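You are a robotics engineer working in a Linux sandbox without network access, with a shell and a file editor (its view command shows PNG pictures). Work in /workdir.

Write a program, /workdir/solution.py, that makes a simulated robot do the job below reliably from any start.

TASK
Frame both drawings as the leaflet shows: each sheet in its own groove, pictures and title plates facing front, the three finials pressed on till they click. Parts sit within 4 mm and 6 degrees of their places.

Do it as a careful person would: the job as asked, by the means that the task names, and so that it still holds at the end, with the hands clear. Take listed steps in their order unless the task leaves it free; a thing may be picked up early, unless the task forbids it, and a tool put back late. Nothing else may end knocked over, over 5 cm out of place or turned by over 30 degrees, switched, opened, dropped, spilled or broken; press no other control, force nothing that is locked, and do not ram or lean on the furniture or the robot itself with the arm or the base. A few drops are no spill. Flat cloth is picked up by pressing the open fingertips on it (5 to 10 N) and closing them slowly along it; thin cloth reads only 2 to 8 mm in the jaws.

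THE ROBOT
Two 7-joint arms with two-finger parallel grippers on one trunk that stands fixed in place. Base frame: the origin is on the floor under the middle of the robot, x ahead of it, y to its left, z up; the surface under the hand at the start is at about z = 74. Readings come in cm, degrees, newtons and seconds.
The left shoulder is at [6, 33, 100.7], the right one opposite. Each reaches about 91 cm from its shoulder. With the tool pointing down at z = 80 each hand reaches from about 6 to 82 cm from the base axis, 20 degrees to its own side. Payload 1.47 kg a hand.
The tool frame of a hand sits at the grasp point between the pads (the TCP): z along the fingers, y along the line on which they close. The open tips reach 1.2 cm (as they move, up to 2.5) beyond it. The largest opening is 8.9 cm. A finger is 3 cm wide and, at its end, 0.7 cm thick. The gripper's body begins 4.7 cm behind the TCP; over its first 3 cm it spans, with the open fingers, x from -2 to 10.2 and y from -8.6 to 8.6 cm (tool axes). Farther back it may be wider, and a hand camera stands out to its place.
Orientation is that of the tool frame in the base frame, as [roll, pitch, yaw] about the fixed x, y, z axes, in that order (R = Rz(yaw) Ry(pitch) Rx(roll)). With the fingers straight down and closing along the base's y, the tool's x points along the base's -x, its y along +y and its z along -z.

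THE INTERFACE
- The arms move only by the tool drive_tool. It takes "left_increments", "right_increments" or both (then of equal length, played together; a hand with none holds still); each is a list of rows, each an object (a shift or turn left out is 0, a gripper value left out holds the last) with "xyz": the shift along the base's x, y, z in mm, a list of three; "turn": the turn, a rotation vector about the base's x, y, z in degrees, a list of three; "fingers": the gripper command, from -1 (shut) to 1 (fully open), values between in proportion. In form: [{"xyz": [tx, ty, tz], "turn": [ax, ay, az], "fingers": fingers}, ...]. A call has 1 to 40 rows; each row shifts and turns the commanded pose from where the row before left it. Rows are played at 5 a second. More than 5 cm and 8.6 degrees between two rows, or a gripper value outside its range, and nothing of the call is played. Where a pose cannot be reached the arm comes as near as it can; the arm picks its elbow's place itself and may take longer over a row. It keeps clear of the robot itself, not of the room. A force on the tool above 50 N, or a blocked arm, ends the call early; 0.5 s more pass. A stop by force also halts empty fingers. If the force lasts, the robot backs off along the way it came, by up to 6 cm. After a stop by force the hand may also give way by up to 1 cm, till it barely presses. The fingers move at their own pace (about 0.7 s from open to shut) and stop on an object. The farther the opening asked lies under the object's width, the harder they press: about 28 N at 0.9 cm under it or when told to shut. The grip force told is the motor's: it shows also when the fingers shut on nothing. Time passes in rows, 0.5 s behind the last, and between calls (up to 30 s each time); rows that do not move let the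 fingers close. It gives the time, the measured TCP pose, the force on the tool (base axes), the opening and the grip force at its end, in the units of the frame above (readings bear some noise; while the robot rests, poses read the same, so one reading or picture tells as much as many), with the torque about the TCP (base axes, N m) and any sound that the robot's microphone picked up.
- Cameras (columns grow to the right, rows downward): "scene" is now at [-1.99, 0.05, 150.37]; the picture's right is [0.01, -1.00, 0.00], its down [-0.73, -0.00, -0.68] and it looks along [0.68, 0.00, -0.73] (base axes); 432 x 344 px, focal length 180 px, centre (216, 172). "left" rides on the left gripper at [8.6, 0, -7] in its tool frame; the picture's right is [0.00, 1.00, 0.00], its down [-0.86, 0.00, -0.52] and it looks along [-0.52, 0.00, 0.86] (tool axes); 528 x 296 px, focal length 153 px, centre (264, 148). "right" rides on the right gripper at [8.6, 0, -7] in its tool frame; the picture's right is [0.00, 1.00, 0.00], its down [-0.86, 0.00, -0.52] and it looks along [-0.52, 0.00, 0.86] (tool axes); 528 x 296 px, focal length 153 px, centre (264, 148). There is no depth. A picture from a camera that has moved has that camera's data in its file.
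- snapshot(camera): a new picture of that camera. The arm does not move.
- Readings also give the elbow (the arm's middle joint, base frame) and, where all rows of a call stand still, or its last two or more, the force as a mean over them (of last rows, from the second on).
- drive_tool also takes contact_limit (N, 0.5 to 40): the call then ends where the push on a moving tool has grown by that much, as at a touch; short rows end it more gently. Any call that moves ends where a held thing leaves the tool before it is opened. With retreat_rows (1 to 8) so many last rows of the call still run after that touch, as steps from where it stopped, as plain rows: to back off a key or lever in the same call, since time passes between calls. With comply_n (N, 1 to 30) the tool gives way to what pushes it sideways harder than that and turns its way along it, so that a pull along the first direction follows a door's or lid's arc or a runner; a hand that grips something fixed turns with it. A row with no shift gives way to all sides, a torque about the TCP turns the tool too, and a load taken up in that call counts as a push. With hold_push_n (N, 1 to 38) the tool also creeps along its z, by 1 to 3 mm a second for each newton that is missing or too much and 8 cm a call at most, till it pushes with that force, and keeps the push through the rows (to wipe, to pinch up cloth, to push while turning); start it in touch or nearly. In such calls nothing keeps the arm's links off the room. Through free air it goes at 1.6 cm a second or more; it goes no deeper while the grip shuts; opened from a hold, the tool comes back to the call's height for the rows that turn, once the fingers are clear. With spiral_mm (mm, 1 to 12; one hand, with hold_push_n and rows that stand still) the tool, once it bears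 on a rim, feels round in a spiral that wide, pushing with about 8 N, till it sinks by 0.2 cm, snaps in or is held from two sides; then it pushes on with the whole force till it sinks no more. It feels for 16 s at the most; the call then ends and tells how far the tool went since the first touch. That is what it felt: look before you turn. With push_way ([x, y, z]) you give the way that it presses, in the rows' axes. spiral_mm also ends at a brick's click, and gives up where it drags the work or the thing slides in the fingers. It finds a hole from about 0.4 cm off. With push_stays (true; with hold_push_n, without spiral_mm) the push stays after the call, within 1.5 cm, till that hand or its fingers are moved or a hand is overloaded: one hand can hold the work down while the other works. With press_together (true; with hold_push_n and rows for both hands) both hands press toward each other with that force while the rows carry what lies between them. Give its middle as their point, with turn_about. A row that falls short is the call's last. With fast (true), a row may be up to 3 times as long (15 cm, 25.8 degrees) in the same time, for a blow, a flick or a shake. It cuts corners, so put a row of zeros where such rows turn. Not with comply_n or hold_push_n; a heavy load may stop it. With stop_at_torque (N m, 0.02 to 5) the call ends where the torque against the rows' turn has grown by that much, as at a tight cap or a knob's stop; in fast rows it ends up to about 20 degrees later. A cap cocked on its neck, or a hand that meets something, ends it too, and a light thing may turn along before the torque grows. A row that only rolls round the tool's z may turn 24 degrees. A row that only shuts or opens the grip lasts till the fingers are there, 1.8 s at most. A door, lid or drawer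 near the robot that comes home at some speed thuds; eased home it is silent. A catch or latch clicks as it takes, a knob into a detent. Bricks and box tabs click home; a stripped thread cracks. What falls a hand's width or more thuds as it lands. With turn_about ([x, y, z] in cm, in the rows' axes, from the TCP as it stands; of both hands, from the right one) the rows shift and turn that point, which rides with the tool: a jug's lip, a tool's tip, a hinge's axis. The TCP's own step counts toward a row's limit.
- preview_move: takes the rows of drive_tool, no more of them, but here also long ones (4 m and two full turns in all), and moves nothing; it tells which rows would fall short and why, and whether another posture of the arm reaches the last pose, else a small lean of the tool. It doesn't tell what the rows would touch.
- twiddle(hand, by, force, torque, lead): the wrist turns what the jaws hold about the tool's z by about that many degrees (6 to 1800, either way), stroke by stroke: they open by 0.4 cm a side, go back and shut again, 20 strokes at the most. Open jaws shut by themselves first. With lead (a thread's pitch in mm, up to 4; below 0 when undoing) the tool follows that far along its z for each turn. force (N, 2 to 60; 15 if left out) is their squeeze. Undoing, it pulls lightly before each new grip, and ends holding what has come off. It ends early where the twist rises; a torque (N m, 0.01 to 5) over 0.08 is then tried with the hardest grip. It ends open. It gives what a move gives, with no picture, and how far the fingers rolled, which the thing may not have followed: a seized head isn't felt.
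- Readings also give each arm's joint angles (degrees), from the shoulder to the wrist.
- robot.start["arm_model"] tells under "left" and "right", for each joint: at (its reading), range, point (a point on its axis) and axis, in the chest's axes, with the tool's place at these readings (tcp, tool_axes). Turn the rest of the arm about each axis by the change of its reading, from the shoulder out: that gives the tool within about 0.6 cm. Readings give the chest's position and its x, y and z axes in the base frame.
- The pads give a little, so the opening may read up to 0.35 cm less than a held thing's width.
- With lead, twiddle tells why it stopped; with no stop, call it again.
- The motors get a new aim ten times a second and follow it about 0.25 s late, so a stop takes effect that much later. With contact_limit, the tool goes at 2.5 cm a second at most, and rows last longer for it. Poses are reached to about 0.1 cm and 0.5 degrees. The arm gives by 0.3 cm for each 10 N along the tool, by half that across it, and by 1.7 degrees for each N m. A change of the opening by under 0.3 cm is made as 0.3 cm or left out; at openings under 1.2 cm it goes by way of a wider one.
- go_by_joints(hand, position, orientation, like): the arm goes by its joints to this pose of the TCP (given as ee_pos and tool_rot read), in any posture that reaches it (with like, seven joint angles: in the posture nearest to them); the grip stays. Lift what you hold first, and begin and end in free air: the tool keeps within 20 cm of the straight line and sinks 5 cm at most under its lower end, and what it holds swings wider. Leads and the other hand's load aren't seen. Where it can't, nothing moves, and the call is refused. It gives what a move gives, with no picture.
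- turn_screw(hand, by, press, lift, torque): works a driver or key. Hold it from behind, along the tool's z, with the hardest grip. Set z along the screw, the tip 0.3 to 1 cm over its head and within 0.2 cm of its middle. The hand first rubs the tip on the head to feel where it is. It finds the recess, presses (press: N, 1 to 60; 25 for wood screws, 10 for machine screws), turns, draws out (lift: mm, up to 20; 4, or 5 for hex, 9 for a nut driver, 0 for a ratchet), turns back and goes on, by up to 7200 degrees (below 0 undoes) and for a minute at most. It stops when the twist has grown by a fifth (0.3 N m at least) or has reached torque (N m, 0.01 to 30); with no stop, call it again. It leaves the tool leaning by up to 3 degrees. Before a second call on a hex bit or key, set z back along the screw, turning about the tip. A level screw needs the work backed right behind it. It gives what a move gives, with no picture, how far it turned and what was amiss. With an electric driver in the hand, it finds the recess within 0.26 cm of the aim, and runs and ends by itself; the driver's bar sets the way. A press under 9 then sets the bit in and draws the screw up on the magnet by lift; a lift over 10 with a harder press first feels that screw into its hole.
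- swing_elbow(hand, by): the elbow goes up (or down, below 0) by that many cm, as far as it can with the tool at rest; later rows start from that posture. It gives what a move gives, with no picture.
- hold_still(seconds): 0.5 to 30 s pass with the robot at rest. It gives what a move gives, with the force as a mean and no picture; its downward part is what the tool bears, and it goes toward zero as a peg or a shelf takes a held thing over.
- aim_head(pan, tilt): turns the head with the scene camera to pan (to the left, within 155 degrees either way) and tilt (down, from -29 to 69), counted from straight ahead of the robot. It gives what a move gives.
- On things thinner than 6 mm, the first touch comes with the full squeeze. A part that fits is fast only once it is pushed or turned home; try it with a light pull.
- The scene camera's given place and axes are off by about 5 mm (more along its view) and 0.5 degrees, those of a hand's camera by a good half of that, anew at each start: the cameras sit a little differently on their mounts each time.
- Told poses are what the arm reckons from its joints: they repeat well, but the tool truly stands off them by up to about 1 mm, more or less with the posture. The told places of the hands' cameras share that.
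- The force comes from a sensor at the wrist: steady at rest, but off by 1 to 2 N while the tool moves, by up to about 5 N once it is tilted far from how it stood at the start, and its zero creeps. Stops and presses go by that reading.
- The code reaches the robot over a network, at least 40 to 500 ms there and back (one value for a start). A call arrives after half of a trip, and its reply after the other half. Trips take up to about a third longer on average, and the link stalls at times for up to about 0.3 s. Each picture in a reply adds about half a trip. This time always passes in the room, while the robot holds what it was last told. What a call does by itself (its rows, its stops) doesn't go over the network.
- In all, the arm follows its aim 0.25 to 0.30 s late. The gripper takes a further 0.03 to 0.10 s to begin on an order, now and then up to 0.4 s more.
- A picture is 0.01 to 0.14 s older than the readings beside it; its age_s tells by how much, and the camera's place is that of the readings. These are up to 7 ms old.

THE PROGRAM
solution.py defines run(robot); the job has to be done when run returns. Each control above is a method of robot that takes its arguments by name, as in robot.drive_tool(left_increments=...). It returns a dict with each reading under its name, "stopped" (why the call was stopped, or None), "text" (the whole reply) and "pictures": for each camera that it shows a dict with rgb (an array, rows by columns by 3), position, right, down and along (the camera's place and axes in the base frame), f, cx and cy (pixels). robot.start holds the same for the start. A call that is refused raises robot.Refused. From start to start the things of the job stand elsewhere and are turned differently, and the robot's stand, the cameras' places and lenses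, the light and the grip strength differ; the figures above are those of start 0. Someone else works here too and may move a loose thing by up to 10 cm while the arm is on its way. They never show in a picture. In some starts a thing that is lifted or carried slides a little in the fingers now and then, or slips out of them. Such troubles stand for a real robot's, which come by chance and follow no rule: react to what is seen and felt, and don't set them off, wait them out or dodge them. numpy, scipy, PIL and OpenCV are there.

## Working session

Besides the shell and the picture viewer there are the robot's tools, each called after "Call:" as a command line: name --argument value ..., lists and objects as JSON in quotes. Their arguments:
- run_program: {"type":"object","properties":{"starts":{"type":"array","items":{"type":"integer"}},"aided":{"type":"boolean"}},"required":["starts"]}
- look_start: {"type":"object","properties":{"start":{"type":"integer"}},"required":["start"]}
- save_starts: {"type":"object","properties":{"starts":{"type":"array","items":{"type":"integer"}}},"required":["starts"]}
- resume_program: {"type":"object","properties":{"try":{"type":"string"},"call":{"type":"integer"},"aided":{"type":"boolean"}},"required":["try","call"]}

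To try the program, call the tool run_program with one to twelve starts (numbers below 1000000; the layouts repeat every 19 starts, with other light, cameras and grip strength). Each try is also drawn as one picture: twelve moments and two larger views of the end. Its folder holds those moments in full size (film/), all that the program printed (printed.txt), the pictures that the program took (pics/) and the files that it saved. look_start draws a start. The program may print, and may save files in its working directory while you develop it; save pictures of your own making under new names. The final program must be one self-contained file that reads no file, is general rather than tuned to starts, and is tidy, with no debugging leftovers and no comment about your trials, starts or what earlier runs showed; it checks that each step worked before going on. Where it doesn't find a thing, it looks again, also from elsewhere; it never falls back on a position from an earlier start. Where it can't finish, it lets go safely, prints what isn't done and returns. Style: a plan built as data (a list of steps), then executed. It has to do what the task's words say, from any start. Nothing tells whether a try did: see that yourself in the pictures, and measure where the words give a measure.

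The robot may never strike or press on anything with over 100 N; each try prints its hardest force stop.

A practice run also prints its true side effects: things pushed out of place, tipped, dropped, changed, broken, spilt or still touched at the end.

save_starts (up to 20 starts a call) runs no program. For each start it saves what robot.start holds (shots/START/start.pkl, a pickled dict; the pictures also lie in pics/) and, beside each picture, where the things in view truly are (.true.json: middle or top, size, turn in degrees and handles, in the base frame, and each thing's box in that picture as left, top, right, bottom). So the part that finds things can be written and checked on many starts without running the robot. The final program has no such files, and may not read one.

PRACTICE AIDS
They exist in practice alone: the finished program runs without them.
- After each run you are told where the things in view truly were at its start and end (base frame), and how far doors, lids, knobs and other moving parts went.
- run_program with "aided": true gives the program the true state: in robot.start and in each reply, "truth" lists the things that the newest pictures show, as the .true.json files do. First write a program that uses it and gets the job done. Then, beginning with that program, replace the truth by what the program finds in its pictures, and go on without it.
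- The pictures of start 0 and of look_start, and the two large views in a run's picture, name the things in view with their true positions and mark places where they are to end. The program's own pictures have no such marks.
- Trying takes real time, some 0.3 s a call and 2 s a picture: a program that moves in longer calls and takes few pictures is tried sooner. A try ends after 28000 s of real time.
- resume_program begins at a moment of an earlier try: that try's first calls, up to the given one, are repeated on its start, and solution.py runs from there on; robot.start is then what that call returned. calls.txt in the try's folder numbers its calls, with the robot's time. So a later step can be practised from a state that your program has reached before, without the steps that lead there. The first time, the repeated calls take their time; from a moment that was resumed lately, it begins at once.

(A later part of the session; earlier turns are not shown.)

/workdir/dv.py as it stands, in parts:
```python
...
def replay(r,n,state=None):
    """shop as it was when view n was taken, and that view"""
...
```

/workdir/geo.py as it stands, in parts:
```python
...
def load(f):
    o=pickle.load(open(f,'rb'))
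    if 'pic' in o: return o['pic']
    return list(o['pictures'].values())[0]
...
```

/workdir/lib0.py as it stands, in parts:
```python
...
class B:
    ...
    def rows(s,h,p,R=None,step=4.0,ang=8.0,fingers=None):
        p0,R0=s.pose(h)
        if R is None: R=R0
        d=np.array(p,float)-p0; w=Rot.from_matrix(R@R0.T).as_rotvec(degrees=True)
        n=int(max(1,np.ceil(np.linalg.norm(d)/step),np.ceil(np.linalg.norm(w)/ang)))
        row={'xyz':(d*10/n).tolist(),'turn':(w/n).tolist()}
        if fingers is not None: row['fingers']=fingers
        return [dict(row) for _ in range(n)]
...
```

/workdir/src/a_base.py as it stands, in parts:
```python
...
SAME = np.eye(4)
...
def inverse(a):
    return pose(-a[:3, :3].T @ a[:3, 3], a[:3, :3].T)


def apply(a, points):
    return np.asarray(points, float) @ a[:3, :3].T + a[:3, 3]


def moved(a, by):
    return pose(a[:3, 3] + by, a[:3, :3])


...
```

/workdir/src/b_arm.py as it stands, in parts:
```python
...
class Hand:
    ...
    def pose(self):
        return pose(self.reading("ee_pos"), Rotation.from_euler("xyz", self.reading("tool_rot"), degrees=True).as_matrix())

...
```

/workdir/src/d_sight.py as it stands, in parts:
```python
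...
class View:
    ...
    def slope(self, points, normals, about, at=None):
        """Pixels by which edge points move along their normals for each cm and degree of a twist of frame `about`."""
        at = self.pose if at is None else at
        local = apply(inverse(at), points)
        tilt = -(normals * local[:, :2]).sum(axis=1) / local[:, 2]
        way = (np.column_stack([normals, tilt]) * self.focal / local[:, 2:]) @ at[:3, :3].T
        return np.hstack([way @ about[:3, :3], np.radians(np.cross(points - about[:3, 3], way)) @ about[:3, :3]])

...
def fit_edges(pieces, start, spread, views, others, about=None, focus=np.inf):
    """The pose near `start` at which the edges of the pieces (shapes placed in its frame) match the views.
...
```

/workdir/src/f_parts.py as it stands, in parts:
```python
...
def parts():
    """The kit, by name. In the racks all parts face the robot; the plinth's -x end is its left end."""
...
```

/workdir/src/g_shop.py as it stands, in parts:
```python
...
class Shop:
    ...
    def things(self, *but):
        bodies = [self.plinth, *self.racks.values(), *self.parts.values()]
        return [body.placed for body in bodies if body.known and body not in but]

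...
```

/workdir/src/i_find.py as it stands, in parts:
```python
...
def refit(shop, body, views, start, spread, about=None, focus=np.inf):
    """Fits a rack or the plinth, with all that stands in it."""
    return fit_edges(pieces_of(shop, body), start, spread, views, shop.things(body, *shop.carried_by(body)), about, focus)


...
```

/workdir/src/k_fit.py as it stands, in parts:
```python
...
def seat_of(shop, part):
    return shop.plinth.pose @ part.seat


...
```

Call:
resume_program --try "021_start16" --call 340

```text
start 16: the program ran to its end; ended at 598 s after 5 calls; force stops 0; side effects: fr finial0 is still touched; picture: runs/024_start16/film.png
truly, at the start (base frame, cm): frame plinth middle [58.6, -7.4, 75.2], turned -145.0 degrees; end post middle [64.1, 20.7, 82.9], turned -89.0 degrees; middle post middle [64.2, 14.9, 82.9], turned -89.0 degrees; end post middle [64.0, -33.0, 82.9], turned 90.0 degrees; glazing pane middle [60.5, 30.6, 81.1], turned -89.0 degrees; window mount middle [55.8, 30.5, 81.2], turned -89.0 degrees; pot study middle [51.5, 30.5, 81.1], turned -89.0 degrees; backing board middle [65.0, 30.7, 81.1], turned -89.0 degrees; gold title plate middle [51.6, 20.5, 76.4], turned -89.0 degrees; glazing pane middle [60.5, -43.0, 81.1], turned -90.0 degrees; window mount middle [55.8, -43.0, 81.2], turned -90.0 degrees; leaf study middle [51.5, -43.0, 81.1], turned -90.0 degrees; backing board middle [65.0, -43.0, 81.1], turned -90.0 degrees; silver title plate middle [51.5, -33.0, 76.4], turned -90.0 degrees; top rail middle [62.0, -27.1, 77.2], turned 0.0 degrees; finial middle [58.7, 22.8, 76.7], turned 40.0 degrees
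truly, at the end (base frame, cm): frame plinth middle [52.1, -6.4, 75.2], turned -93.0 degrees; end post middle [54.1, 5.7, 83.5], turned -92.0 degrees; middle post middle [53.5, -6.4, 83.5], turned -92.0 degrees; end post middle [53.0, -18.6, 83.5], turned 87.0 degrees; glazing pane middle [52.9, -0.4, 83.2], turned -92.0 degrees; window mount middle [53.5, -0.4, 83.2], turned -93.0 degrees; pot study middle [54.1, -0.3, 83.2], turned -92.0 degrees; backing board middle [54.7, -0.3, 83.2], turned -93.0 degrees; gold title plate middle [51.6, 20.5, 76.4], turned -89.0 degrees; glazing pane middle [52.3, -12.5, 83.2], turned -92.0 degrees; window mount middle [52.9, -12.5, 83.2], turned -92.0 degrees; leaf study middle [53.6, -12.6, 83.2], turned -92.0 degrees; backing board middle [54.2, -12.6, 83.2], turned -92.0 degrees; silver title plate middle [51.5, -33.0, 76.4], turned -90.0 degrees; top rail middle [53.6, -6.4, 90.6], turned -93.0 degrees; finial middle [34.1, 41.5, 107.6], turned 116.0 degrees
[-153.4   75.9  138.4  144.4  -16.7   70.8  -33.7] [-17.97 -35.22   0.09 126.45   0.05  88.77  72.1 ]
go_by_joints was refused: it found no way there; nothing moved
ok [-145.4   20.4  135.3   67.9   -4.7   94.2  -31. ] [ 43.88  50.4  138.82] 33.593151367759546
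ok [-83.5  16.6  65.3  68.    1.9  94.1  18.2] [ 53.56  54.72 122.13] 20.059737450615454
ok [-17.8  18.2  -0.1  67.8  -0.1  94.2  72.3] [ 58.6   49.99 112.32] 0.2236067069308983
ok [-17.7 -35.   -0.2 126.2   0.   88.9  72.3] [ 34.06  42.03 110.04] 0.10000000000019954
(0.0004569123442715802, 0.0017270865623939782) (0.07810249675907192, 0.14142134726243297)
```

```bash
cd /workdir; for d in runs/019_* runs/021_*; do echo $d $(awk '/STEP fit the (left|right) title/{f=1} /STEP take/{f=0} f&&/choose_carry/{printf "%s %s h%s cam %s l%s | ", $2,$4,$6,$10,$12} f&&/stopped in row/{n++} f&&/^DONE|^FAILED/{printf "pecks %d || ", n; n=0}' $d/log.txt); done
```

```text
runs/019_start0 pecks 0 || pecks 0 ||
runs/019_start10 pecks 0 || pecks 2 ||
runs/019_start15
runs/019_start18 pecks 2 || pecks 0 ||
runs/019_start2 pecks 2 || pecks 0 ||
runs/019_start3 pecks 1 || pecks 0 ||
runs/019_start4
runs/019_start6
runs/019_start8
runs/019_start9 pecks 0 || pecks 5 ||
runs/021_start11 right 53.4 h3 cam 177 l40 | pecks 15 || right 24.3 h3 cam 180 l16 | pecks 1 ||
runs/021_start13 right 29.6 h3 cam -180 l16 | pecks 11 || left 30.3 h0 cam -180 l22 | pecks 0 ||
runs/021_start14 right 29.6 h3 cam 177 l16 | pecks 1 || right 34.1 h3 cam -176 l16 | left 34.7 h0 cam -176 l22 | pecks 1 ||
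runs/021_start15 right 29.1 h3 cam -177 l16 | pecks 5 || right 33.6 h3 cam -177 l16 | pecks 2 ||
runs/021_start16 left 29.4 h3 cam -179 l16 | pecks 0 || right 39.8 h0 cam -180 l16 | pecks 2 ||
runs/021_start17 left 28.1 h3 cam -180 l16 | pecks 0 || right 30.5 h0 cam -178 l16 | pecks 0 ||
runs/021_start19 left 37.5 h3 cam -180 l16 | pecks 0 || right 27.7 h3 cam 180 l16 | pecks 0 ||
runs/021_start4 left 36.5 h3 cam -180 l16 | pecks 1 || right 28.7 h3 cam 179 l16 | pecks 0 ||
runs/021_start6 the title hcannot cam it l | the title hcannot cam it l | the title hcannot cam it l | pecks 0 || right 28.0 h3 cam -180 l16 | pecks 2 ||
runs/021_start8 left 26.5 h3 cam -180 l16 | pecks 0 || right 30.1 h3 cam 180 l16 | pecks 1 ||
```

```bash
cd /workdir; awk '/STEP fit the left title/{f=1} /STEP fit the right title/{f=0} f' runs/021_start11/log.txt | cut -c1-190 | grep -v "drive . n[0-9]* .*op [0-9.]*  $" | head -50
```

```text
STEP fit the left title plate c370
 choose_carry right cost 53.4 hold 3 w 5.6 cam 177 lean 40 -> 178 40 False [4.8s]
   c374 view 101 right
 anchor left rack share 0.65 len 296 at [66.19 32.27 75.82] -3.6  [0.1s]
 presence left title plate 0.80 [0.0s]
   c380 view 102 right
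 anchor plinth share 0.65 len 478 at [53.92  3.04 76.43] -92.5 err [-0.08 -0.06  0.03] yaw -0.5 tilt 0 [0.3s]
 measure left title plate moved in tool [ 0.26  0.    0.17 -0.01  2.    0.02] over seat [ 0.1  -0.07 16.89 -2.19  0.03] err [-0.25  0.04  0.03] yaw 0.5 tilt 0 [0.4s]
   c383 view 103 right
 anchor plinth share 0.64 len 321 at [54.23  2.96 76.35] -93.1 err [ 0.23 -0.14 -0.05] yaw -1.1 tilt 0 [0.2s]
 measure left title plate moved in tool [-0.03 -0.02 -0.05  0.03 -1.95 -0.03] over seat [-0.07 -0.27  2.24  2.   -0.  ] err [-0.12  0.    0.08] yaw 0.7 tilt 2 [0.3s]
   c385 t667.9 drive r n8 [50.88, 9.29, 80.4] F [-1.2, 0.2, -1.4] op 5.61 stopped in row 4 (right hand): the force on t 
   c388 t671.5 drive r n8 [50.88, 9.38, 80.39] F [-1.2, -0.2, -0.9] op 5.61 stopped in row 4 (right hand): the force on t 
   c391 t675.0 drive r n8 [50.68, 9.27, 80.39] F [-1.3, 0.0, -0.9] op 5.61 stopped in row 4 (right hand): the force on t 
   c394 t678.5 drive r n8 [50.87, 9.17, 80.4] F [-1.3, 0.1, -1.1] op 5.61 stopped in row 4 (right hand): the force on t 
   c397 t682.0 drive r n8 [50.83, 9.42, 80.38] F [-1.1, -0.1, -1.2] op 5.61 stopped in row 4 (right hand): the force on t 
   c400 t685.5 drive r n8 [50.73, 9.16, 80.37] F [-1.1, 0.0, -1.2] op 5.61 stopped in row 4 (right hand): the force on t 
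   c403 view 104 right
 anchor plinth share 0.68 len 317 at [54.11  3.13 76.41] -93.1 err [0.11 0.03 0.01] yaw -1.1 tilt 0 [0.2s]
 measure left title plate moved in tool [-0.16  0.    0.02 -0.01  3.97  0.02] over seat [ 0.31 -0.    1.47 -3.76 -0.01] err [-0.15 -0.02  0.17] yaw -0.1 tilt 0 [0.3s]
   c405 t690.5 drive r n7 [50.73, 9.54, 80.33] F [-1.3, -0.1, -1.0] op 5.61 stopped in row 4 (right hand): the force on t 
   c408 t694.1 drive r n7 [50.42, 9.59, 80.31] F [-1.1, 0.2, -1.0] op 5.61 stopped in row 4 (right hand): the force on t 
   c411 t697.5 drive r n7 [50.62, 9.24, 80.31] F [-1.4, 0.2, -1.3] op 5.61 stopped in row 3 (right hand): the force on t 
   c414 t700.9 drive r n6 [50.63, 9.66, 80.32] F [-1.3, 0.0, -1.3] op 5.61 stopped in row 3 (right hand): the force on t 
   c417 t704.5 drive r n8 [50.4, 9.41, 80.31] F [-1.3, 0.0, -1.3] op 5.61 stopped in row 4 (right hand): the force on t 
   c420 t708.2 drive r n7 [50.73, 9.37, 80.32] F [-1.9, 0.0, -0.4] op 5.61 stopped in row 4 (right hand): the force on t 
   c423 view 105 right
 anchor plinth share 0.67 len 320 at [54.1   3.13 76.47] -93.0 err [0.1  0.03 0.07] yaw 0.0 tilt 0 [0.2s]
 measure left title plate moved in tool [-0.04 -0.   -0.    0.01 -0.86 -0.02] over seat [ 0.1   0.27  1.45  0.76 -0.03] err [-0.12 -0.03  0.21] yaw 0.1 tilt 3 [0.3s]
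   c425 t713.4 drive r n7 [50.43, 9.74, 80.33] F [-1.3, -0.1, -1.0] op 5.61 stopped in row 4 (right hand): the force on t 
   c428 t716.9 drive r n7 [50.42, 9.21, 80.32] F [-1.4, -0.1, -0.9] op 5.61 stopped in row 4 (right hand): the force on t 
   c431 t720.5 drive r n7 [50.7, 9.62, 80.31] F [-1.2, 0.0, -1.1] op 5.61 stopped in row 4 (right hand): the force on t 
 insert left title plate height 0.16 [1.8s]
   c438 view 106 right
 anchor plinth share 0.59 len 563 at [53.98  3.01 76.41] -92.5 err [-0.01 -0.09  0.01] yaw 0.5 tilt 0 [0.3s]
 presence left title plate 0.93 [0.0s]
DONE fit the left title plate
```

```bash
cd /workdir; cat > tmp/sl.py <<'E'
import re,glob
for d in sorted(glob.glob('runs/019_*')+glob.glob('runs/021_*')):
    L=open(d+'/log.txt').read().split('\n'); last=None
    for l in L:
        m=re.search(r'view (\d+) (left|right)',l)
        if m: last=m[1]
        m=re.match(r' measure (.*) moved in tool \[(.*?)\] over seat \[(.*?)\] err \[(.*?)\]',l)
        if m:
            mv=[float(x) for x in m[2].split()]; ov=[float(x) for x in m[3].split()]; e=[float(x) for x in m[4].split()]
            if (abs(e[2])>0.35 and abs(e[2])<4) or abs(mv[2])>0.5: print(d[5:],'v',last,m[1],'moved',mv[2],'h',ov[2],'err',e)
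E
python3 tmp/sl.py | awk '{print}' | cut -c1-120 | head -70
```

```text
019_start0 v 65 right mount moved 1.27 h 15.68 err [-0.06, -0.03, -1.26]
019_start0 v 67 right mount moved -1.25 h 15.92 err [0.06, -0.07, 0.07]
019_start0 v 73 left pane moved 0.48 h 14.12 err [0.02, 0.02, -0.43]
019_start0 v 77 right pane moved 0.77 h 16.26 err [0.05, 0.02, -0.79]
019_start0 v 79 right pane moved -0.86 h 15.49 err [-0.01, 0.0, 0.15]
019_start10 v 69 left pane moved 1.51 h 15.47 err [0.05, 0.07, -1.47]
019_start10 v 71 left pane moved -1.07 h 15.65 err [0.02, 0.07, -0.4]
019_start10 v 75 right pane moved 2.8 h 14.22 err [-0.1, -0.02, -2.82]
019_start10 v 77 right pane moved -1.51 h 16.18 err [-0.06, 0.01, -1.26]
019_start18 v 31 middle post moved -0.03 h 2.53 err [0.05, -0.0, -0.36]
019_start18 v 47 left drawing moved 0.28 h 16.56 err [0.04, -0.02, -0.4]
019_start18 v 71 left pane moved 0.44 h 16.52 err [0.07, -0.02, -0.43]
019_start18 v 73 left pane moved -0.0 h 14.62 err [0.06, -0.03, -0.43]
019_start2 v 77 right pane moved 0.37 h 14.27 err [-0.06, -0.07, -0.37]
019_start3 v 15 left post moved 0.63 h 4.11 err [0.06, -0.01, -0.07]
019_start3 v 31 right post moved 0.95 h 1.59 err [0.06, -0.03, -0.9]
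019_start3 v 65 left mount moved 1.28 h 15.84 err [-0.06, 0.03, -1.31]
019_start3 v 67 left mount moved -0.4 h 15.08 err [-0.02, 0.05, -0.86]
019_start3 v 83 right pane moved 1.27 h 15.63 err [0.06, 0.06, -1.31]
019_start3 v 85 right pane moved -1.32 h 15.87 err [0.03, 0.05, 0.03]
019_start6 v 41 right backing moved 1.63 h 15.34 err [-0.03, 0.08, -0.01]
019_start6 v 73 left pane moved 0.37 h 14.26 err [-0.01, 0.1, -0.39]
019_start6 v 77 right pane moved 1.24 h 15.85 err [-0.07, 0.02, -0.7]
019_start6 v 79 right pane moved -1.03 h 15.6 err [-0.03, 0.01, 0.36]
019_start9 v 77 right pane moved 0.9 h 16.22 err [0.0, 0.04, -0.82]
019_start9 v 79 right pane moved 0.34 h 14.3 err [-0.01, 0.09, -1.13]
021_start13 v 82 rail moved -0.47 h 3.57 err [-0.07, -0.06, 0.57]
021_start14 v 29 middle post moved 1.71 h 0.84 err [-0.02, -0.05, -1.56]
021_start14 v 45 left drawing moved 0.62 h 16.34 err [0.01, -0.01, -0.62]
021_start14 v 47 left drawing moved -0.52 h 15.14 err [-0.01, -0.02, -0.11]
021_start15 v 15 left post moved 1.52 h 3.4 err [-0.06, 0.16, -1.5]
021_start15 v 17 left post moved -1.25 h 3.76 err [-0.03, 0.04, -0.24]
021_start15 v 27 middle post moved 1.37 h 3.5 err [-0.03, 0.01, -1.39]
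021_start15 v 29 middle post moved 0.91 h 1.59 err [0.0, 0.14, -2.31]
021_start15 v 47 left drawing moved 0.49 h 14.17 err [0.06, 0.11, -0.38]
021_start16 v 18 left post moved 0.38 h 4.48 err [-0.03, -0.01, -0.41]
021_start16 v 20 left post moved -0.0 h 2.52 err [0.02, -0.07, -0.38]
021_start16 v 24 right post moved 0.45 h 4.38 err [0.07, 0.06, -0.42]
021_start16 v 30 middle post moved 0.34 h 4.47 err [0.06, -0.12, -0.43]
021_start16 v 32 middle post moved -0.0 h 2.51 err [0.07, -0.14, -0.38]
021_start16 v 78 right pane moved 2.03 h 14.89 err [0.09, -0.16, -2.05]
021_start16 v 80 right pane moved -2.08 h 16.75 err [0.13, -0.14, 0.01]
021_start17 v 15 left post moved 1.59 h 3.35 err [-0.04, -0.08, -1.65]
021_start17 v 17 left post moved -1.46 h 4.0 err [-0.07, -0.07, -0.1]
021_start17 v 27 middle post moved 1.75 h 3.24 err [-0.07, -0.09, -1.75]
021_start17 v 29 middle post moved -0.78 h 3.31 err [-0.04, -0.08, -0.98]
021_start19 v 73 left pane moved 0.7 h 13.92 err [-0.1, 0.12, -0.84]
021_start4 v 32 middle post moved 2.55 h 2.35 err [0.03, 0.05, -2.54]
021_start4 v 34 middle post moved -0.91 h 3.45 err [0.03, 0.02, -1.65]
021_start4 v 50 left drawing moved -0.07 h 17.16 err [-0.02, -0.06, 0.4]
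021_start4 v 74 left pane moved 2.47 h 14.53 err [-0.01, -0.19, -2.02]
021_start4 v 76 left pane moved 0.38 h 14.27 err [0.07, -0.18, -2.38]
021_start6 v 27 middle post moved 1.78 h 3.15 err [-0.05, -0.06, -1.75]
021_start6 v 29 middle post moved -1.44 h 3.95 err [-0.02, -0.05, -0.25]
021_start8 v 21 right post moved 1.71 h 3.24 err [0.04, 0.1, -1.65]
021_start8 v 23 right post moved -1.56 h 4.07 err [0.05, 0.11, -0.02]
021_start8 v 75 right pane moved 1.17 h 15.83 err [0.07, 0.05, -1.21]
021_start8 v 77 right pane moved -1.1 h 15.7 err [0.04, 0.07, -0.04]
```

```bash
cd /workdir; cat > tmp/sl2.py <<'E'
from dv import *
import re
out=[]
for d in sorted(glob.glob('runs/019_*')+glob.glob('runs/021_*')):
    L=open(d+'/log.txt').read().split('\n'); last=None; scn=None
    for l in L:
        m=re.search(r'view (\d+) (left|right|scene)',l)
        if m:
            if m[2]=='scene': scn=int(m[1])
            else: last=int(m[1]); scn=None
        m=re.match(r' measure (.*) moved in tool \[(.*?)\] over seat \[(.*?)\] err \[(.*?)\]',l)
        if not m: continue
        name=m[1]; r=d[5:]
        sh,v=replay(r,last); p=sh.parts[name]; h=p.carrier
        if not p.held or p.gripped is None: continue
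        key={'drawing':'study','pane':'pane','plate':'plate'}.get(p.kind.name,p.kind.name)
        c=[t for t in v.truth if key in t['name']]
        if not c: continue
        mid=apply(h.pose@p.gripped,p.shape.middle); t=min(c,key=lambda t:np.linalg.norm(mid-t['centre']))
        if np.linalg.norm(mid-t['centre'])>4: continue
        true=(mid-t['centre'])[2]
        views=[v]
        if scn:
            sh2,s=replay(r,scn); mouth=apply(seat_of(sh2,p),(p.kind.mouth+p.shape.low[2])*Z)
            fit=refit(sh2,sh2.plinth,[s],sh2.plinth.pose,[0.15,0.15,0.15,0.02,0.02,0.02],pose(mouth))
            if fit.share>0.5:
                s.camera.offset=inverse(s.told)@sh2.plinth.pose@inverse(fit.pose)@s.pose; views.append(s)
        others,pieces=sh.things(p),[(p.shape,SAME)]
        spread=[p.doubt[0],0.02,0.15,0.1,p.doubt[1],0.15]; rows=[]
        for slide in np.arange(0,3,0.4):
            f=fit_edges(pieces,moved(h.pose@p.gripped,-slide*Z),spread,views,others,h.pose)
            horiz=[0,0]
            for view,loc,px,nr,w in f.matches:
                pts=apply(f.pose,loc); sl=np.abs(view.slope(pts,nr,pose(f.pose[:3,3]))[:,2])
                horiz[0]+=(w*(sl>1.5)).sum(); horiz[1]+=(sl>1.5).sum()
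            rows.append((slide,(mid-apply(f.pose,p.shape.middle))[2],f.support,f.length,*horiz))
        out.append((r,last,name,true,np.array(rows)))
pickle.dump(out,open('tmp/slides.pkl','wb')); print(len(out))
E
timeout 570 ./py tmp/sl2.py
```

```text
520
```

```bash
cd /workdir; cat > tmp/sl3.py <<'E'
import pickle,numpy as np
np.set_printoptions(precision=1,suppress=True,linewidth=200)
D=pickle.load(open('tmp/slides.pkl','rb'))
print([(r,v,n,round(t,2)) for r,v,n,t,R in D if t>0.45])
def ev(f,name):
    bad=[]
    for r,v,n,t,R in D:
        i=np.argmax(f(R)); e=R[i,1]-t
        if abs(e)>0.5: bad.append((n.split()[-1],round(e,1),round(t,1)))
    print(name,len(bad),bad if len(bad)<14 else '')
ev(lambda R:R[:,2]*(1-0.03*(R[:,0]>0)),'now')
for k in (0.2,0.35,0.5):
  for pen in (0,2,4,6,9):
    ev(lambda R:R[:,2]-k*R[:,3]-pen*(R[:,0]>0),f'k{k} pen{pen}')
for k in (0,0.3,0.5):
  for pen in (0,1,2,4,6): ev(lambda R:R[:,4]-k*R[:,5]-pen*(R[:,0]>0),f'h k{k} pen{pen}')
for r,v,n,t,R in D:
    if t>0.45: print(r,v,n,round(t,2)); print(R[:,1:].T)
E
./py tmp/sl3.py | cut -c1-330
```

```text
[('019_start3', 15, 'left post', np.float64(0.57)), ('019_start3', 17, 'left post', np.float64(0.56)), ('019_start3', 53, 'left drawing', np.float64(0.54)), ('019_start3', 55, 'left drawing', np.float64(0.49)), ('019_start6', 41, 'right backing', np.float64(1.62)), ('019_start6', 43, 'right backing', np.float64(1.61)), ('019_sta
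now 30 
k0.2 pen0 37 
k0.2 pen2 20 
k0.2 pen4 8 [('mount', np.float64(1.3), np.float64(0.0)), ('pane', np.float64(0.8), np.float64(-0.0)), ('pane', np.float64(1.3), np.float64(-0.0)), ('pane', np.float64(0.8), np.float64(0.1)), ('rail', np.float64(-0.6), np.float64(0.2)), ('post', np.float64(2.3), np.float64(-0.0)), ('post', np.float64(2.3), np.float64(-0.0)), ('p
k0.2 pen6 7 [('mount', np.float64(1.3), np.float64(0.0)), ('post', np.float64(-0.6), np.float64(0.6)), ('post', np.float64(-0.6), np.float64(0.6)), ('pane', np.float64(1.3), np.float64(-0.0)), ('pane', np.float64(0.8), np.float64(0.1)), ('rail', np.float64(-0.6), np.float64(0.2)), ('pane', np.float64(0.8), np.float64(0.0))]
k0.2 pen9 6 [('post', np.float64(-0.6), np.float64(0.6)), ('post', np.float64(-0.6), np.float64(0.6)), ('backing', np.float64(-1.5), np.float64(1.6)), ('backing', np.float64(-1.5), np.float64(1.6)), ('rail', np.float64(-0.6), np.float64(0.2)), ('pane', np.float64(0.8), np.float64(0.0))]
k0.35 pen0 38 
k0.35 pen2 20 
k0.35 pen4 9 [('pane', np.float64(0.8), np.float64(-0.0)), ('pane', np.float64(1.3), np.float64(-0.0)), ('pane', np.float64(0.8), np.float64(0.1)), ('rail', np.float64(-0.6), np.float64(0.2)), ('post', np.float64(2.3), np.float64(-0.0)), ('mount', np.float64(1.4), np.float64(-0.0)), ('pane', np.float64(0.8), np.float64(0.0)), ('
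k0.35 pen6 5 [('post', np.float64(-0.6), np.float64(0.6)), ('post', np.float64(-0.6), np.float64(0.6)), ('pane', np.float64(0.8), np.float64(0.1)), ('rail', np.float64(-0.6), np.float64(0.2)), ('pane', np.float64(0.8), np.float64(0.0))]
k0.35 pen9 6 [('post', np.float64(-0.6), np.float64(0.6)), ('post', np.float64(-0.6), np.float64(0.6)), ('backing', np.float64(-1.5), np.float64(1.6)), ('backing', np.float64(-1.5), np.float64(1.6)), ('rail', np.float64(-0.6), np.float64(0.2)), ('pane', np.float64(0.8), np.float64(0.0))]
k0.5 pen0 49 
k0.5 pen2 25 
k0.5 pen4 9 [('pane', np.float64(0.8), np.float64(0.1)), ('rail', np.float64(-0.6), np.float64(0.2)), ('pane', np.float64(1.6), np.float64(0.0)), ('post', np.float64(2.3), np.float64(-0.0)), ('pane', np.float64(2.1), np.float64(-0.0)), ('mount', np.float64(1.4), np.float64(-0.0)), ('pane', np.float64(0.8), np.float64(0.0)), ('pa
k0.5 pen6 7 [('post', np.float64(-0.6), np.float64(0.6)), ('post', np.float64(-0.6), np.float64(0.6)), ('pane', np.float64(0.8), np.float64(0.1)), ('rail', np.float64(-0.6), np.float64(0.2)), ('pane', np.float64(0.8), np.float64(0.0)), ('pane', np.float64(2.4), np.float64(0.4)), ('pane', np.float64(2.4), np.float64(0.5))]
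k0.5 pen9 5 [('post', np.float64(-0.6), np.float64(0.6)), ('post', np.float64(-0.6), np.float64(0.6)), ('backing', np.float64(-1.5), np.float64(1.6)), ('rail', np.float64(-0.6), np.float64(0.2)), ('pane', np.float64(0.8), np.float64(0.0))]
h k0 pen0 71 
h k0 pen1 49 
h k0 pen2 22 
h k0 pen4 4 [('pane', np.float64(1.5), np.float64(0.0)), ('post', np.float64(-0.6), np.float64(0.6)), ('backing', np.float64(-1.5), np.float64(1.6)), ('rail', np.float64(-0.6), np.float64(0.2))]
h k0 pen6 5 [('post', np.float64(-0.6), np.float64(0.6)), ('post', np.float64(-0.6), np.float64(0.6)), ('backing', np.float64(-1.5), np.float64(1.6)), ('backing', np.float64(-1.5), np.float64(1.6)), ('rail', np.float64(-0.6), np.float64(0.2))]
h k0.3 pen0 48 
h k0.3 pen1 29 
h k0.3 pen2 16 
h k0.3 pen4 5 [('pane', np.float64(1.5), np.float64(0.0)), ('post', np.float64(-0.6), np.float64(0.6)), ('post', np.float64(-0.6), np.float64(0.6)), ('backing', np.float64(-1.5), np.float64(1.6)), ('rail', np.float64(-0.6), np.float64(0.2))]
h k0.3 pen6 5 [('post', np.float64(-0.6), np.float64(0.6)), ('post', np.float64(-0.6), np.float64(0.6)), ('backing', np.float64(-1.5), np.float64(1.6)), ('backing', np.float64(-1.5), np.float64(1.6)), ('rail', np.float64(-0.6), np.float64(0.2))]
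h k0.5 pen0 59 
h k0.5 pen1 36 
h k0.5 pen2 20 
h k0.5 pen4 5 [('pane', np.float64(1.5), np.float64(0.0)), ('post', np.float64(-0.6), np.float64(0.6)), ('post', np.float64(-0.6), np.float64(0.6)), ('backing', np.float64(-1.5), np.float64(1.6)), ('rail', np.float64(-0.6), np.float64(0.2))]
h k0.5 pen6 5 [('post', np.float64(-0.6), np.float64(0.6)), ('post', np.float64(-0.6), np.float64(0.6)), ('backing', np.float64(-1.5), np.float64(1.6)), ('backing', np.float64(-1.5), np.float64(1.6)), ('rail', np.float64(-0.6), np.float64(0.2))]
019_start3 15 left post 0.57
[[-0.   0.6  0.6  1.2  1.6  1.9  2.5  3. ]
 [27.1 31.9 33.1 27.4 23.7 22.1 22.  25.3]
 [54.7 58.1 57.8 60.5 60.8 60.1 57.1 55.7]
 [ 7.3 12.  12.  10.6  9.   7.8  8.1  9.6]
 [32.  39.  39.  45.  45.  45.  45.  44. ]]
019_start3 17 left post 0.56
[[-0.   0.6  0.6  1.5  1.8  2.2  2.3  2.6]
 [22.5 28.  28.  25.  23.8 23.9 23.1 20.4]
 [55.4 58.  57.8 60.6 57.6 56.1 55.7 53.6]
 [ 6.5 10.5 10.   9.7  8.2  9.3  9.3  7.5]
 [32.  39.  39.  46.  43.  43.  43.  42. ]]
019_start3 53 left drawing 0.54
[[ 0.2  0.4  0.5  1.   1.5  1.9  2.6  2.8]
 [66.3 64.3 64.8 63.  58.1 37.3 38.8 36.6]
 [86.8 84.  85.3 86.4 83.8 61.3 59.5 57.9]
 [ 5.7  6.4  5.8  2.6  2.4  1.5  3.8  4.2]
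 [10.  10.  10.  10.  10.  10.  10.  10. ]]
019_start3 55 left drawing 0.49
[[ 0.2  0.5  0.6  0.9  1.5  2.   2.4  2.8]
 [62.9 64.  62.5 61.4 53.5 31.9 30.2 39.7]
 [80.6 80.1 81.9 84.  78.1 53.  51.1 66.1]
 [ 5.7  7.3  6.9  4.8  1.9  0.7  0.5  1. ]
 [10.  10.  10.  10.   8.   8.   8.   8. ]]
019_start6 41 right backing 1.62
[[ 0.1  0.5  0.8  1.4  1.6  1.9  2.3  2.8]
 [32.7 33.8 35.  37.8 38.7 36.6 34.3 34. ]
 [55.2 52.6 50.3 48.7 48.2 47.7 46.8 47.1]
 [ 3.3  3.5  3.3  6.1  6.8  6.3  3.4  2.9]
 [10.  10.  10.  10.  10.  10.  10.  10. ]]
019_start6 43 right backing 1.61
[[ 0.1  0.5  1.2  1.4  1.5  1.9  2.3  2.8]
 [33.9 35.7 37.8 39.4 39.5 36.4 34.3 32.1]
 [53.7 53.1 49.  48.6 48.2 47.6 46.7 44.2]
 [ 2.4  2.5  5.   6.8  7.3  5.7  2.5  0.9]
 [10.  10.  10.  10.  10.  10.  10.   6. ]]
019_start6 77 right pane 0.54
[[ 0.2  0.5  0.9  1.2  1.6  1.9  2.3  2.8]
 [34.7 36.1 35.4 36.5 36.2 35.2 32.7 31.8]
 [54.6 53.2 52.2 52.2 51.  51.1 50.2 49.4]
 [ 2.2  4.3  5.1  5.6  5.2  4.9  4.1  4. ]
 [10.  10.  10.  10.  10.  10.  10.  10. ]]
019_start6 79 right pane 0.57
[[ 0.2  0.4  0.8  1.2  1.7  1.9  2.5  2.8]
 [35.7 35.9 32.5 33.1 31.6 33.  30.7 28. ]
 [53.7 53.3 51.5 50.1 48.7 50.9 46.9 42.4]
 [ 5.9  6.2  4.4  4.5  4.3  2.4  1.4  1.8]
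 [10.  10.  10.  10.  10.   8.   6.   6. ]]
021_start4 76 left pane 0.47
[[ 0.1  0.4  0.9  1.2  1.7  2.   2.5  2.8]
 [28.8 29.1 28.1 28.3 28.7 28.4 29.2 30.7]
 [69.6 66.2 65.  63.5 62.7 61.8 60.8 59.9]
 [ 3.2  3.6  2.2  2.7  3.   2.9  0.8  0.6]
 [10.  10.  10.  10.  10.  10.   5.   5. ]]
```

```bash
cd /workdir; cat > tmp/sl3.py <<'E'
import pickle,numpy as np
np.set_printoptions(precision=1,suppress=True,linewidth=200)
D=pickle.load(open('tmp/slides.pkl','rb'))
def ev(f,name):
    bad=[]
    for r,v,n,t,R in D:
        i=np.argmax(f(R)); e=R[i,1]-t
        if abs(e)>0.5: bad.append((n.split()[-1],float(round(e,1)),float(round(t,1))))
    print(name,len(bad),bad if len(bad)<14 else '')
for k in (0.35,0.5):
  for pen in (0.03,0.05,0.07,0.1):
   for per in (0,0.02,0.04):
    ev(lambda R:R[:,2]-k*R[:,3]-R[0,3]*(pen*(R[:,0]>0)+per*R[:,0]),f'k{k} pen{pen} per{per}')
for key in ('finial','plate','rail','post'): print(key,np.percentile([R[0,3] for r,v,n,t,R in D if key in n],[5,50,95]))
E
./py tmp/sl3.py | cut -c1-300
```

```text
k0.35 pen0.03 per0 22 
k0.35 pen0.03 per0.02 7 [('pane', 0.8, -0.0), ('pane', 1.2, -0.0), ('pane', 1.3, -0.0), ('pane', 0.8, 0.1), ('rail', -0.6, 0.2), ('post', 2.3, -0.0), ('pane', 0.8, 0.0)]
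k0.35 pen0.03 per0.04 5 [('pane', 0.8, -0.0), ('pane', 1.3, -0.0), ('pane', 0.8, 0.1), ('rail', -0.6, 0.2), ('pane', 0.8, 0.0)]
k0.35 pen0.05 per0 14 
k0.35 pen0.05 per0.02 5 [('pane', 0.8, -0.0), ('pane', 1.3, -0.0), ('pane', 0.8, 0.1), ('rail', -0.6, 0.2), ('pane', 0.8, 0.0)]
k0.35 pen0.05 per0.04 3 [('pane', 0.8, 0.1), ('rail', -0.6, 0.2), ('pane', 0.8, 0.0)]
k0.35 pen0.07 per0 9 [('pane', 0.8, -0.0), ('pane', 1.3, -0.0), ('pane', 0.8, 0.1), ('rail', -0.6, 0.2), ('post', 2.3, -0.0), ('post', 2.3, -0.0), ('pane', 0.8, 0.0), ('pane', 2.4, 0.4), ('pane', 2.4, 0.5)]
k0.35 pen0.07 per0.02 3 [('pane', 0.8, 0.1), ('rail', -0.6, 0.2), ('pane', 0.8, 0.0)]
k0.35 pen0.07 per0.04 5 [('post', -0.6, 0.6), ('post', -0.6, 0.6), ('pane', 0.8, 0.1), ('rail', -0.6, 0.2), ('pane', 0.8, 0.0)]
k0.35 pen0.1 per0 5 [('post', -0.6, 0.6), ('post', -0.6, 0.6), ('pane', 0.8, 0.1), ('rail', -0.6, 0.2), ('pane', 0.8, 0.0)]
k0.35 pen0.1 per0.02 4 [('post', -0.6, 0.6), ('post', -0.6, 0.6), ('rail', -0.6, 0.2), ('pane', 0.8, 0.0)]
k0.35 pen0.1 per0.04 6 [('post', -0.6, 0.6), ('post', -0.6, 0.6), ('backing', -1.5, 1.6), ('backing', -1.5, 1.6), ('rail', -0.6, 0.2), ('pane', 0.8, 0.0)]
k0.5 pen0.03 per0 26 
k0.5 pen0.03 per0.02 12 [('pane', 0.8, -0.0), ('pane', 1.2, -0.0), ('pane', 0.8, 0.1), ('pane', 1.1, 0.1), ('rail', -0.6, 0.2), ('post', 2.3, -0.0), ('pane', 2.1, -0.0), ('pane', 1.6, -0.0), ('pane', 0.8, 0.0), ('pane', 2.0, 0.4), ('pane', 2.4, 0.5), ('pane', 1.2, -0.0)]
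k0.5 pen0.03 per0.04 3 [('pane', 0.8, 0.1), ('rail', -0.6, 0.2), ('pane', 0.8, 0.0)]
k0.5 pen0.05 per0 19 
k0.5 pen0.05 per0.02 3 [('pane', 0.8, 0.1), ('rail', -0.6, 0.2), ('pane', 0.8, 0.0)]
k0.5 pen0.05 per0.04 4 [('post', -0.6, 0.6), ('pane', 0.8, 0.1), ('rail', -0.6, 0.2), ('pane', 0.8, 0.0)]
k0.5 pen0.07 per0 8 [('pane', 1.2, -0.0), ('pane', 0.8, 0.1), ('rail', -0.6, 0.2), ('post', 2.3, -0.0), ('pane', 2.1, -0.0), ('pane', 0.8, 0.0), ('pane', 2.4, 0.4), ('pane', 2.4, 0.5)]
k0.5 pen0.07 per0.02 5 [('post', -0.6, 0.6), ('post', -0.6, 0.6), ('pane', 0.8, 0.1), ('rail', -0.6, 0.2), ('pane', 0.8, 0.0)]
k0.5 pen0.07 per0.04 5 [('post', -0.6, 0.6), ('post', -0.6, 0.6), ('pane', 0.8, 0.1), ('rail', -0.6, 0.2), ('pane', 0.8, 0.0)]
k0.5 pen0.1 per0 5 [('post', -0.6, 0.6), ('post', -0.6, 0.6), ('pane', 0.8, 0.1), ('rail', -0.6, 0.2), ('pane', 0.8, 0.0)]
k0.5 pen0.1 per0.02 5 [('post', -0.6, 0.6), ('post', -0.6, 0.6), ('pane', 0.8, 0.1), ('rail', -0.6, 0.2), ('pane', 0.8, 0.0)]
k0.5 pen0.1 per0.04 4 [('post', -0.6, 0.6), ('post', -0.6, 0.6), ('rail', -0.6, 0.2), ('pane', 0.8, 0.0)]
finial [11.5 22.4 23.8]
plate [36.5 39.5 42.2]
rail [61.  67.7 72.6]
post [44.3 53.5 62.2]
```

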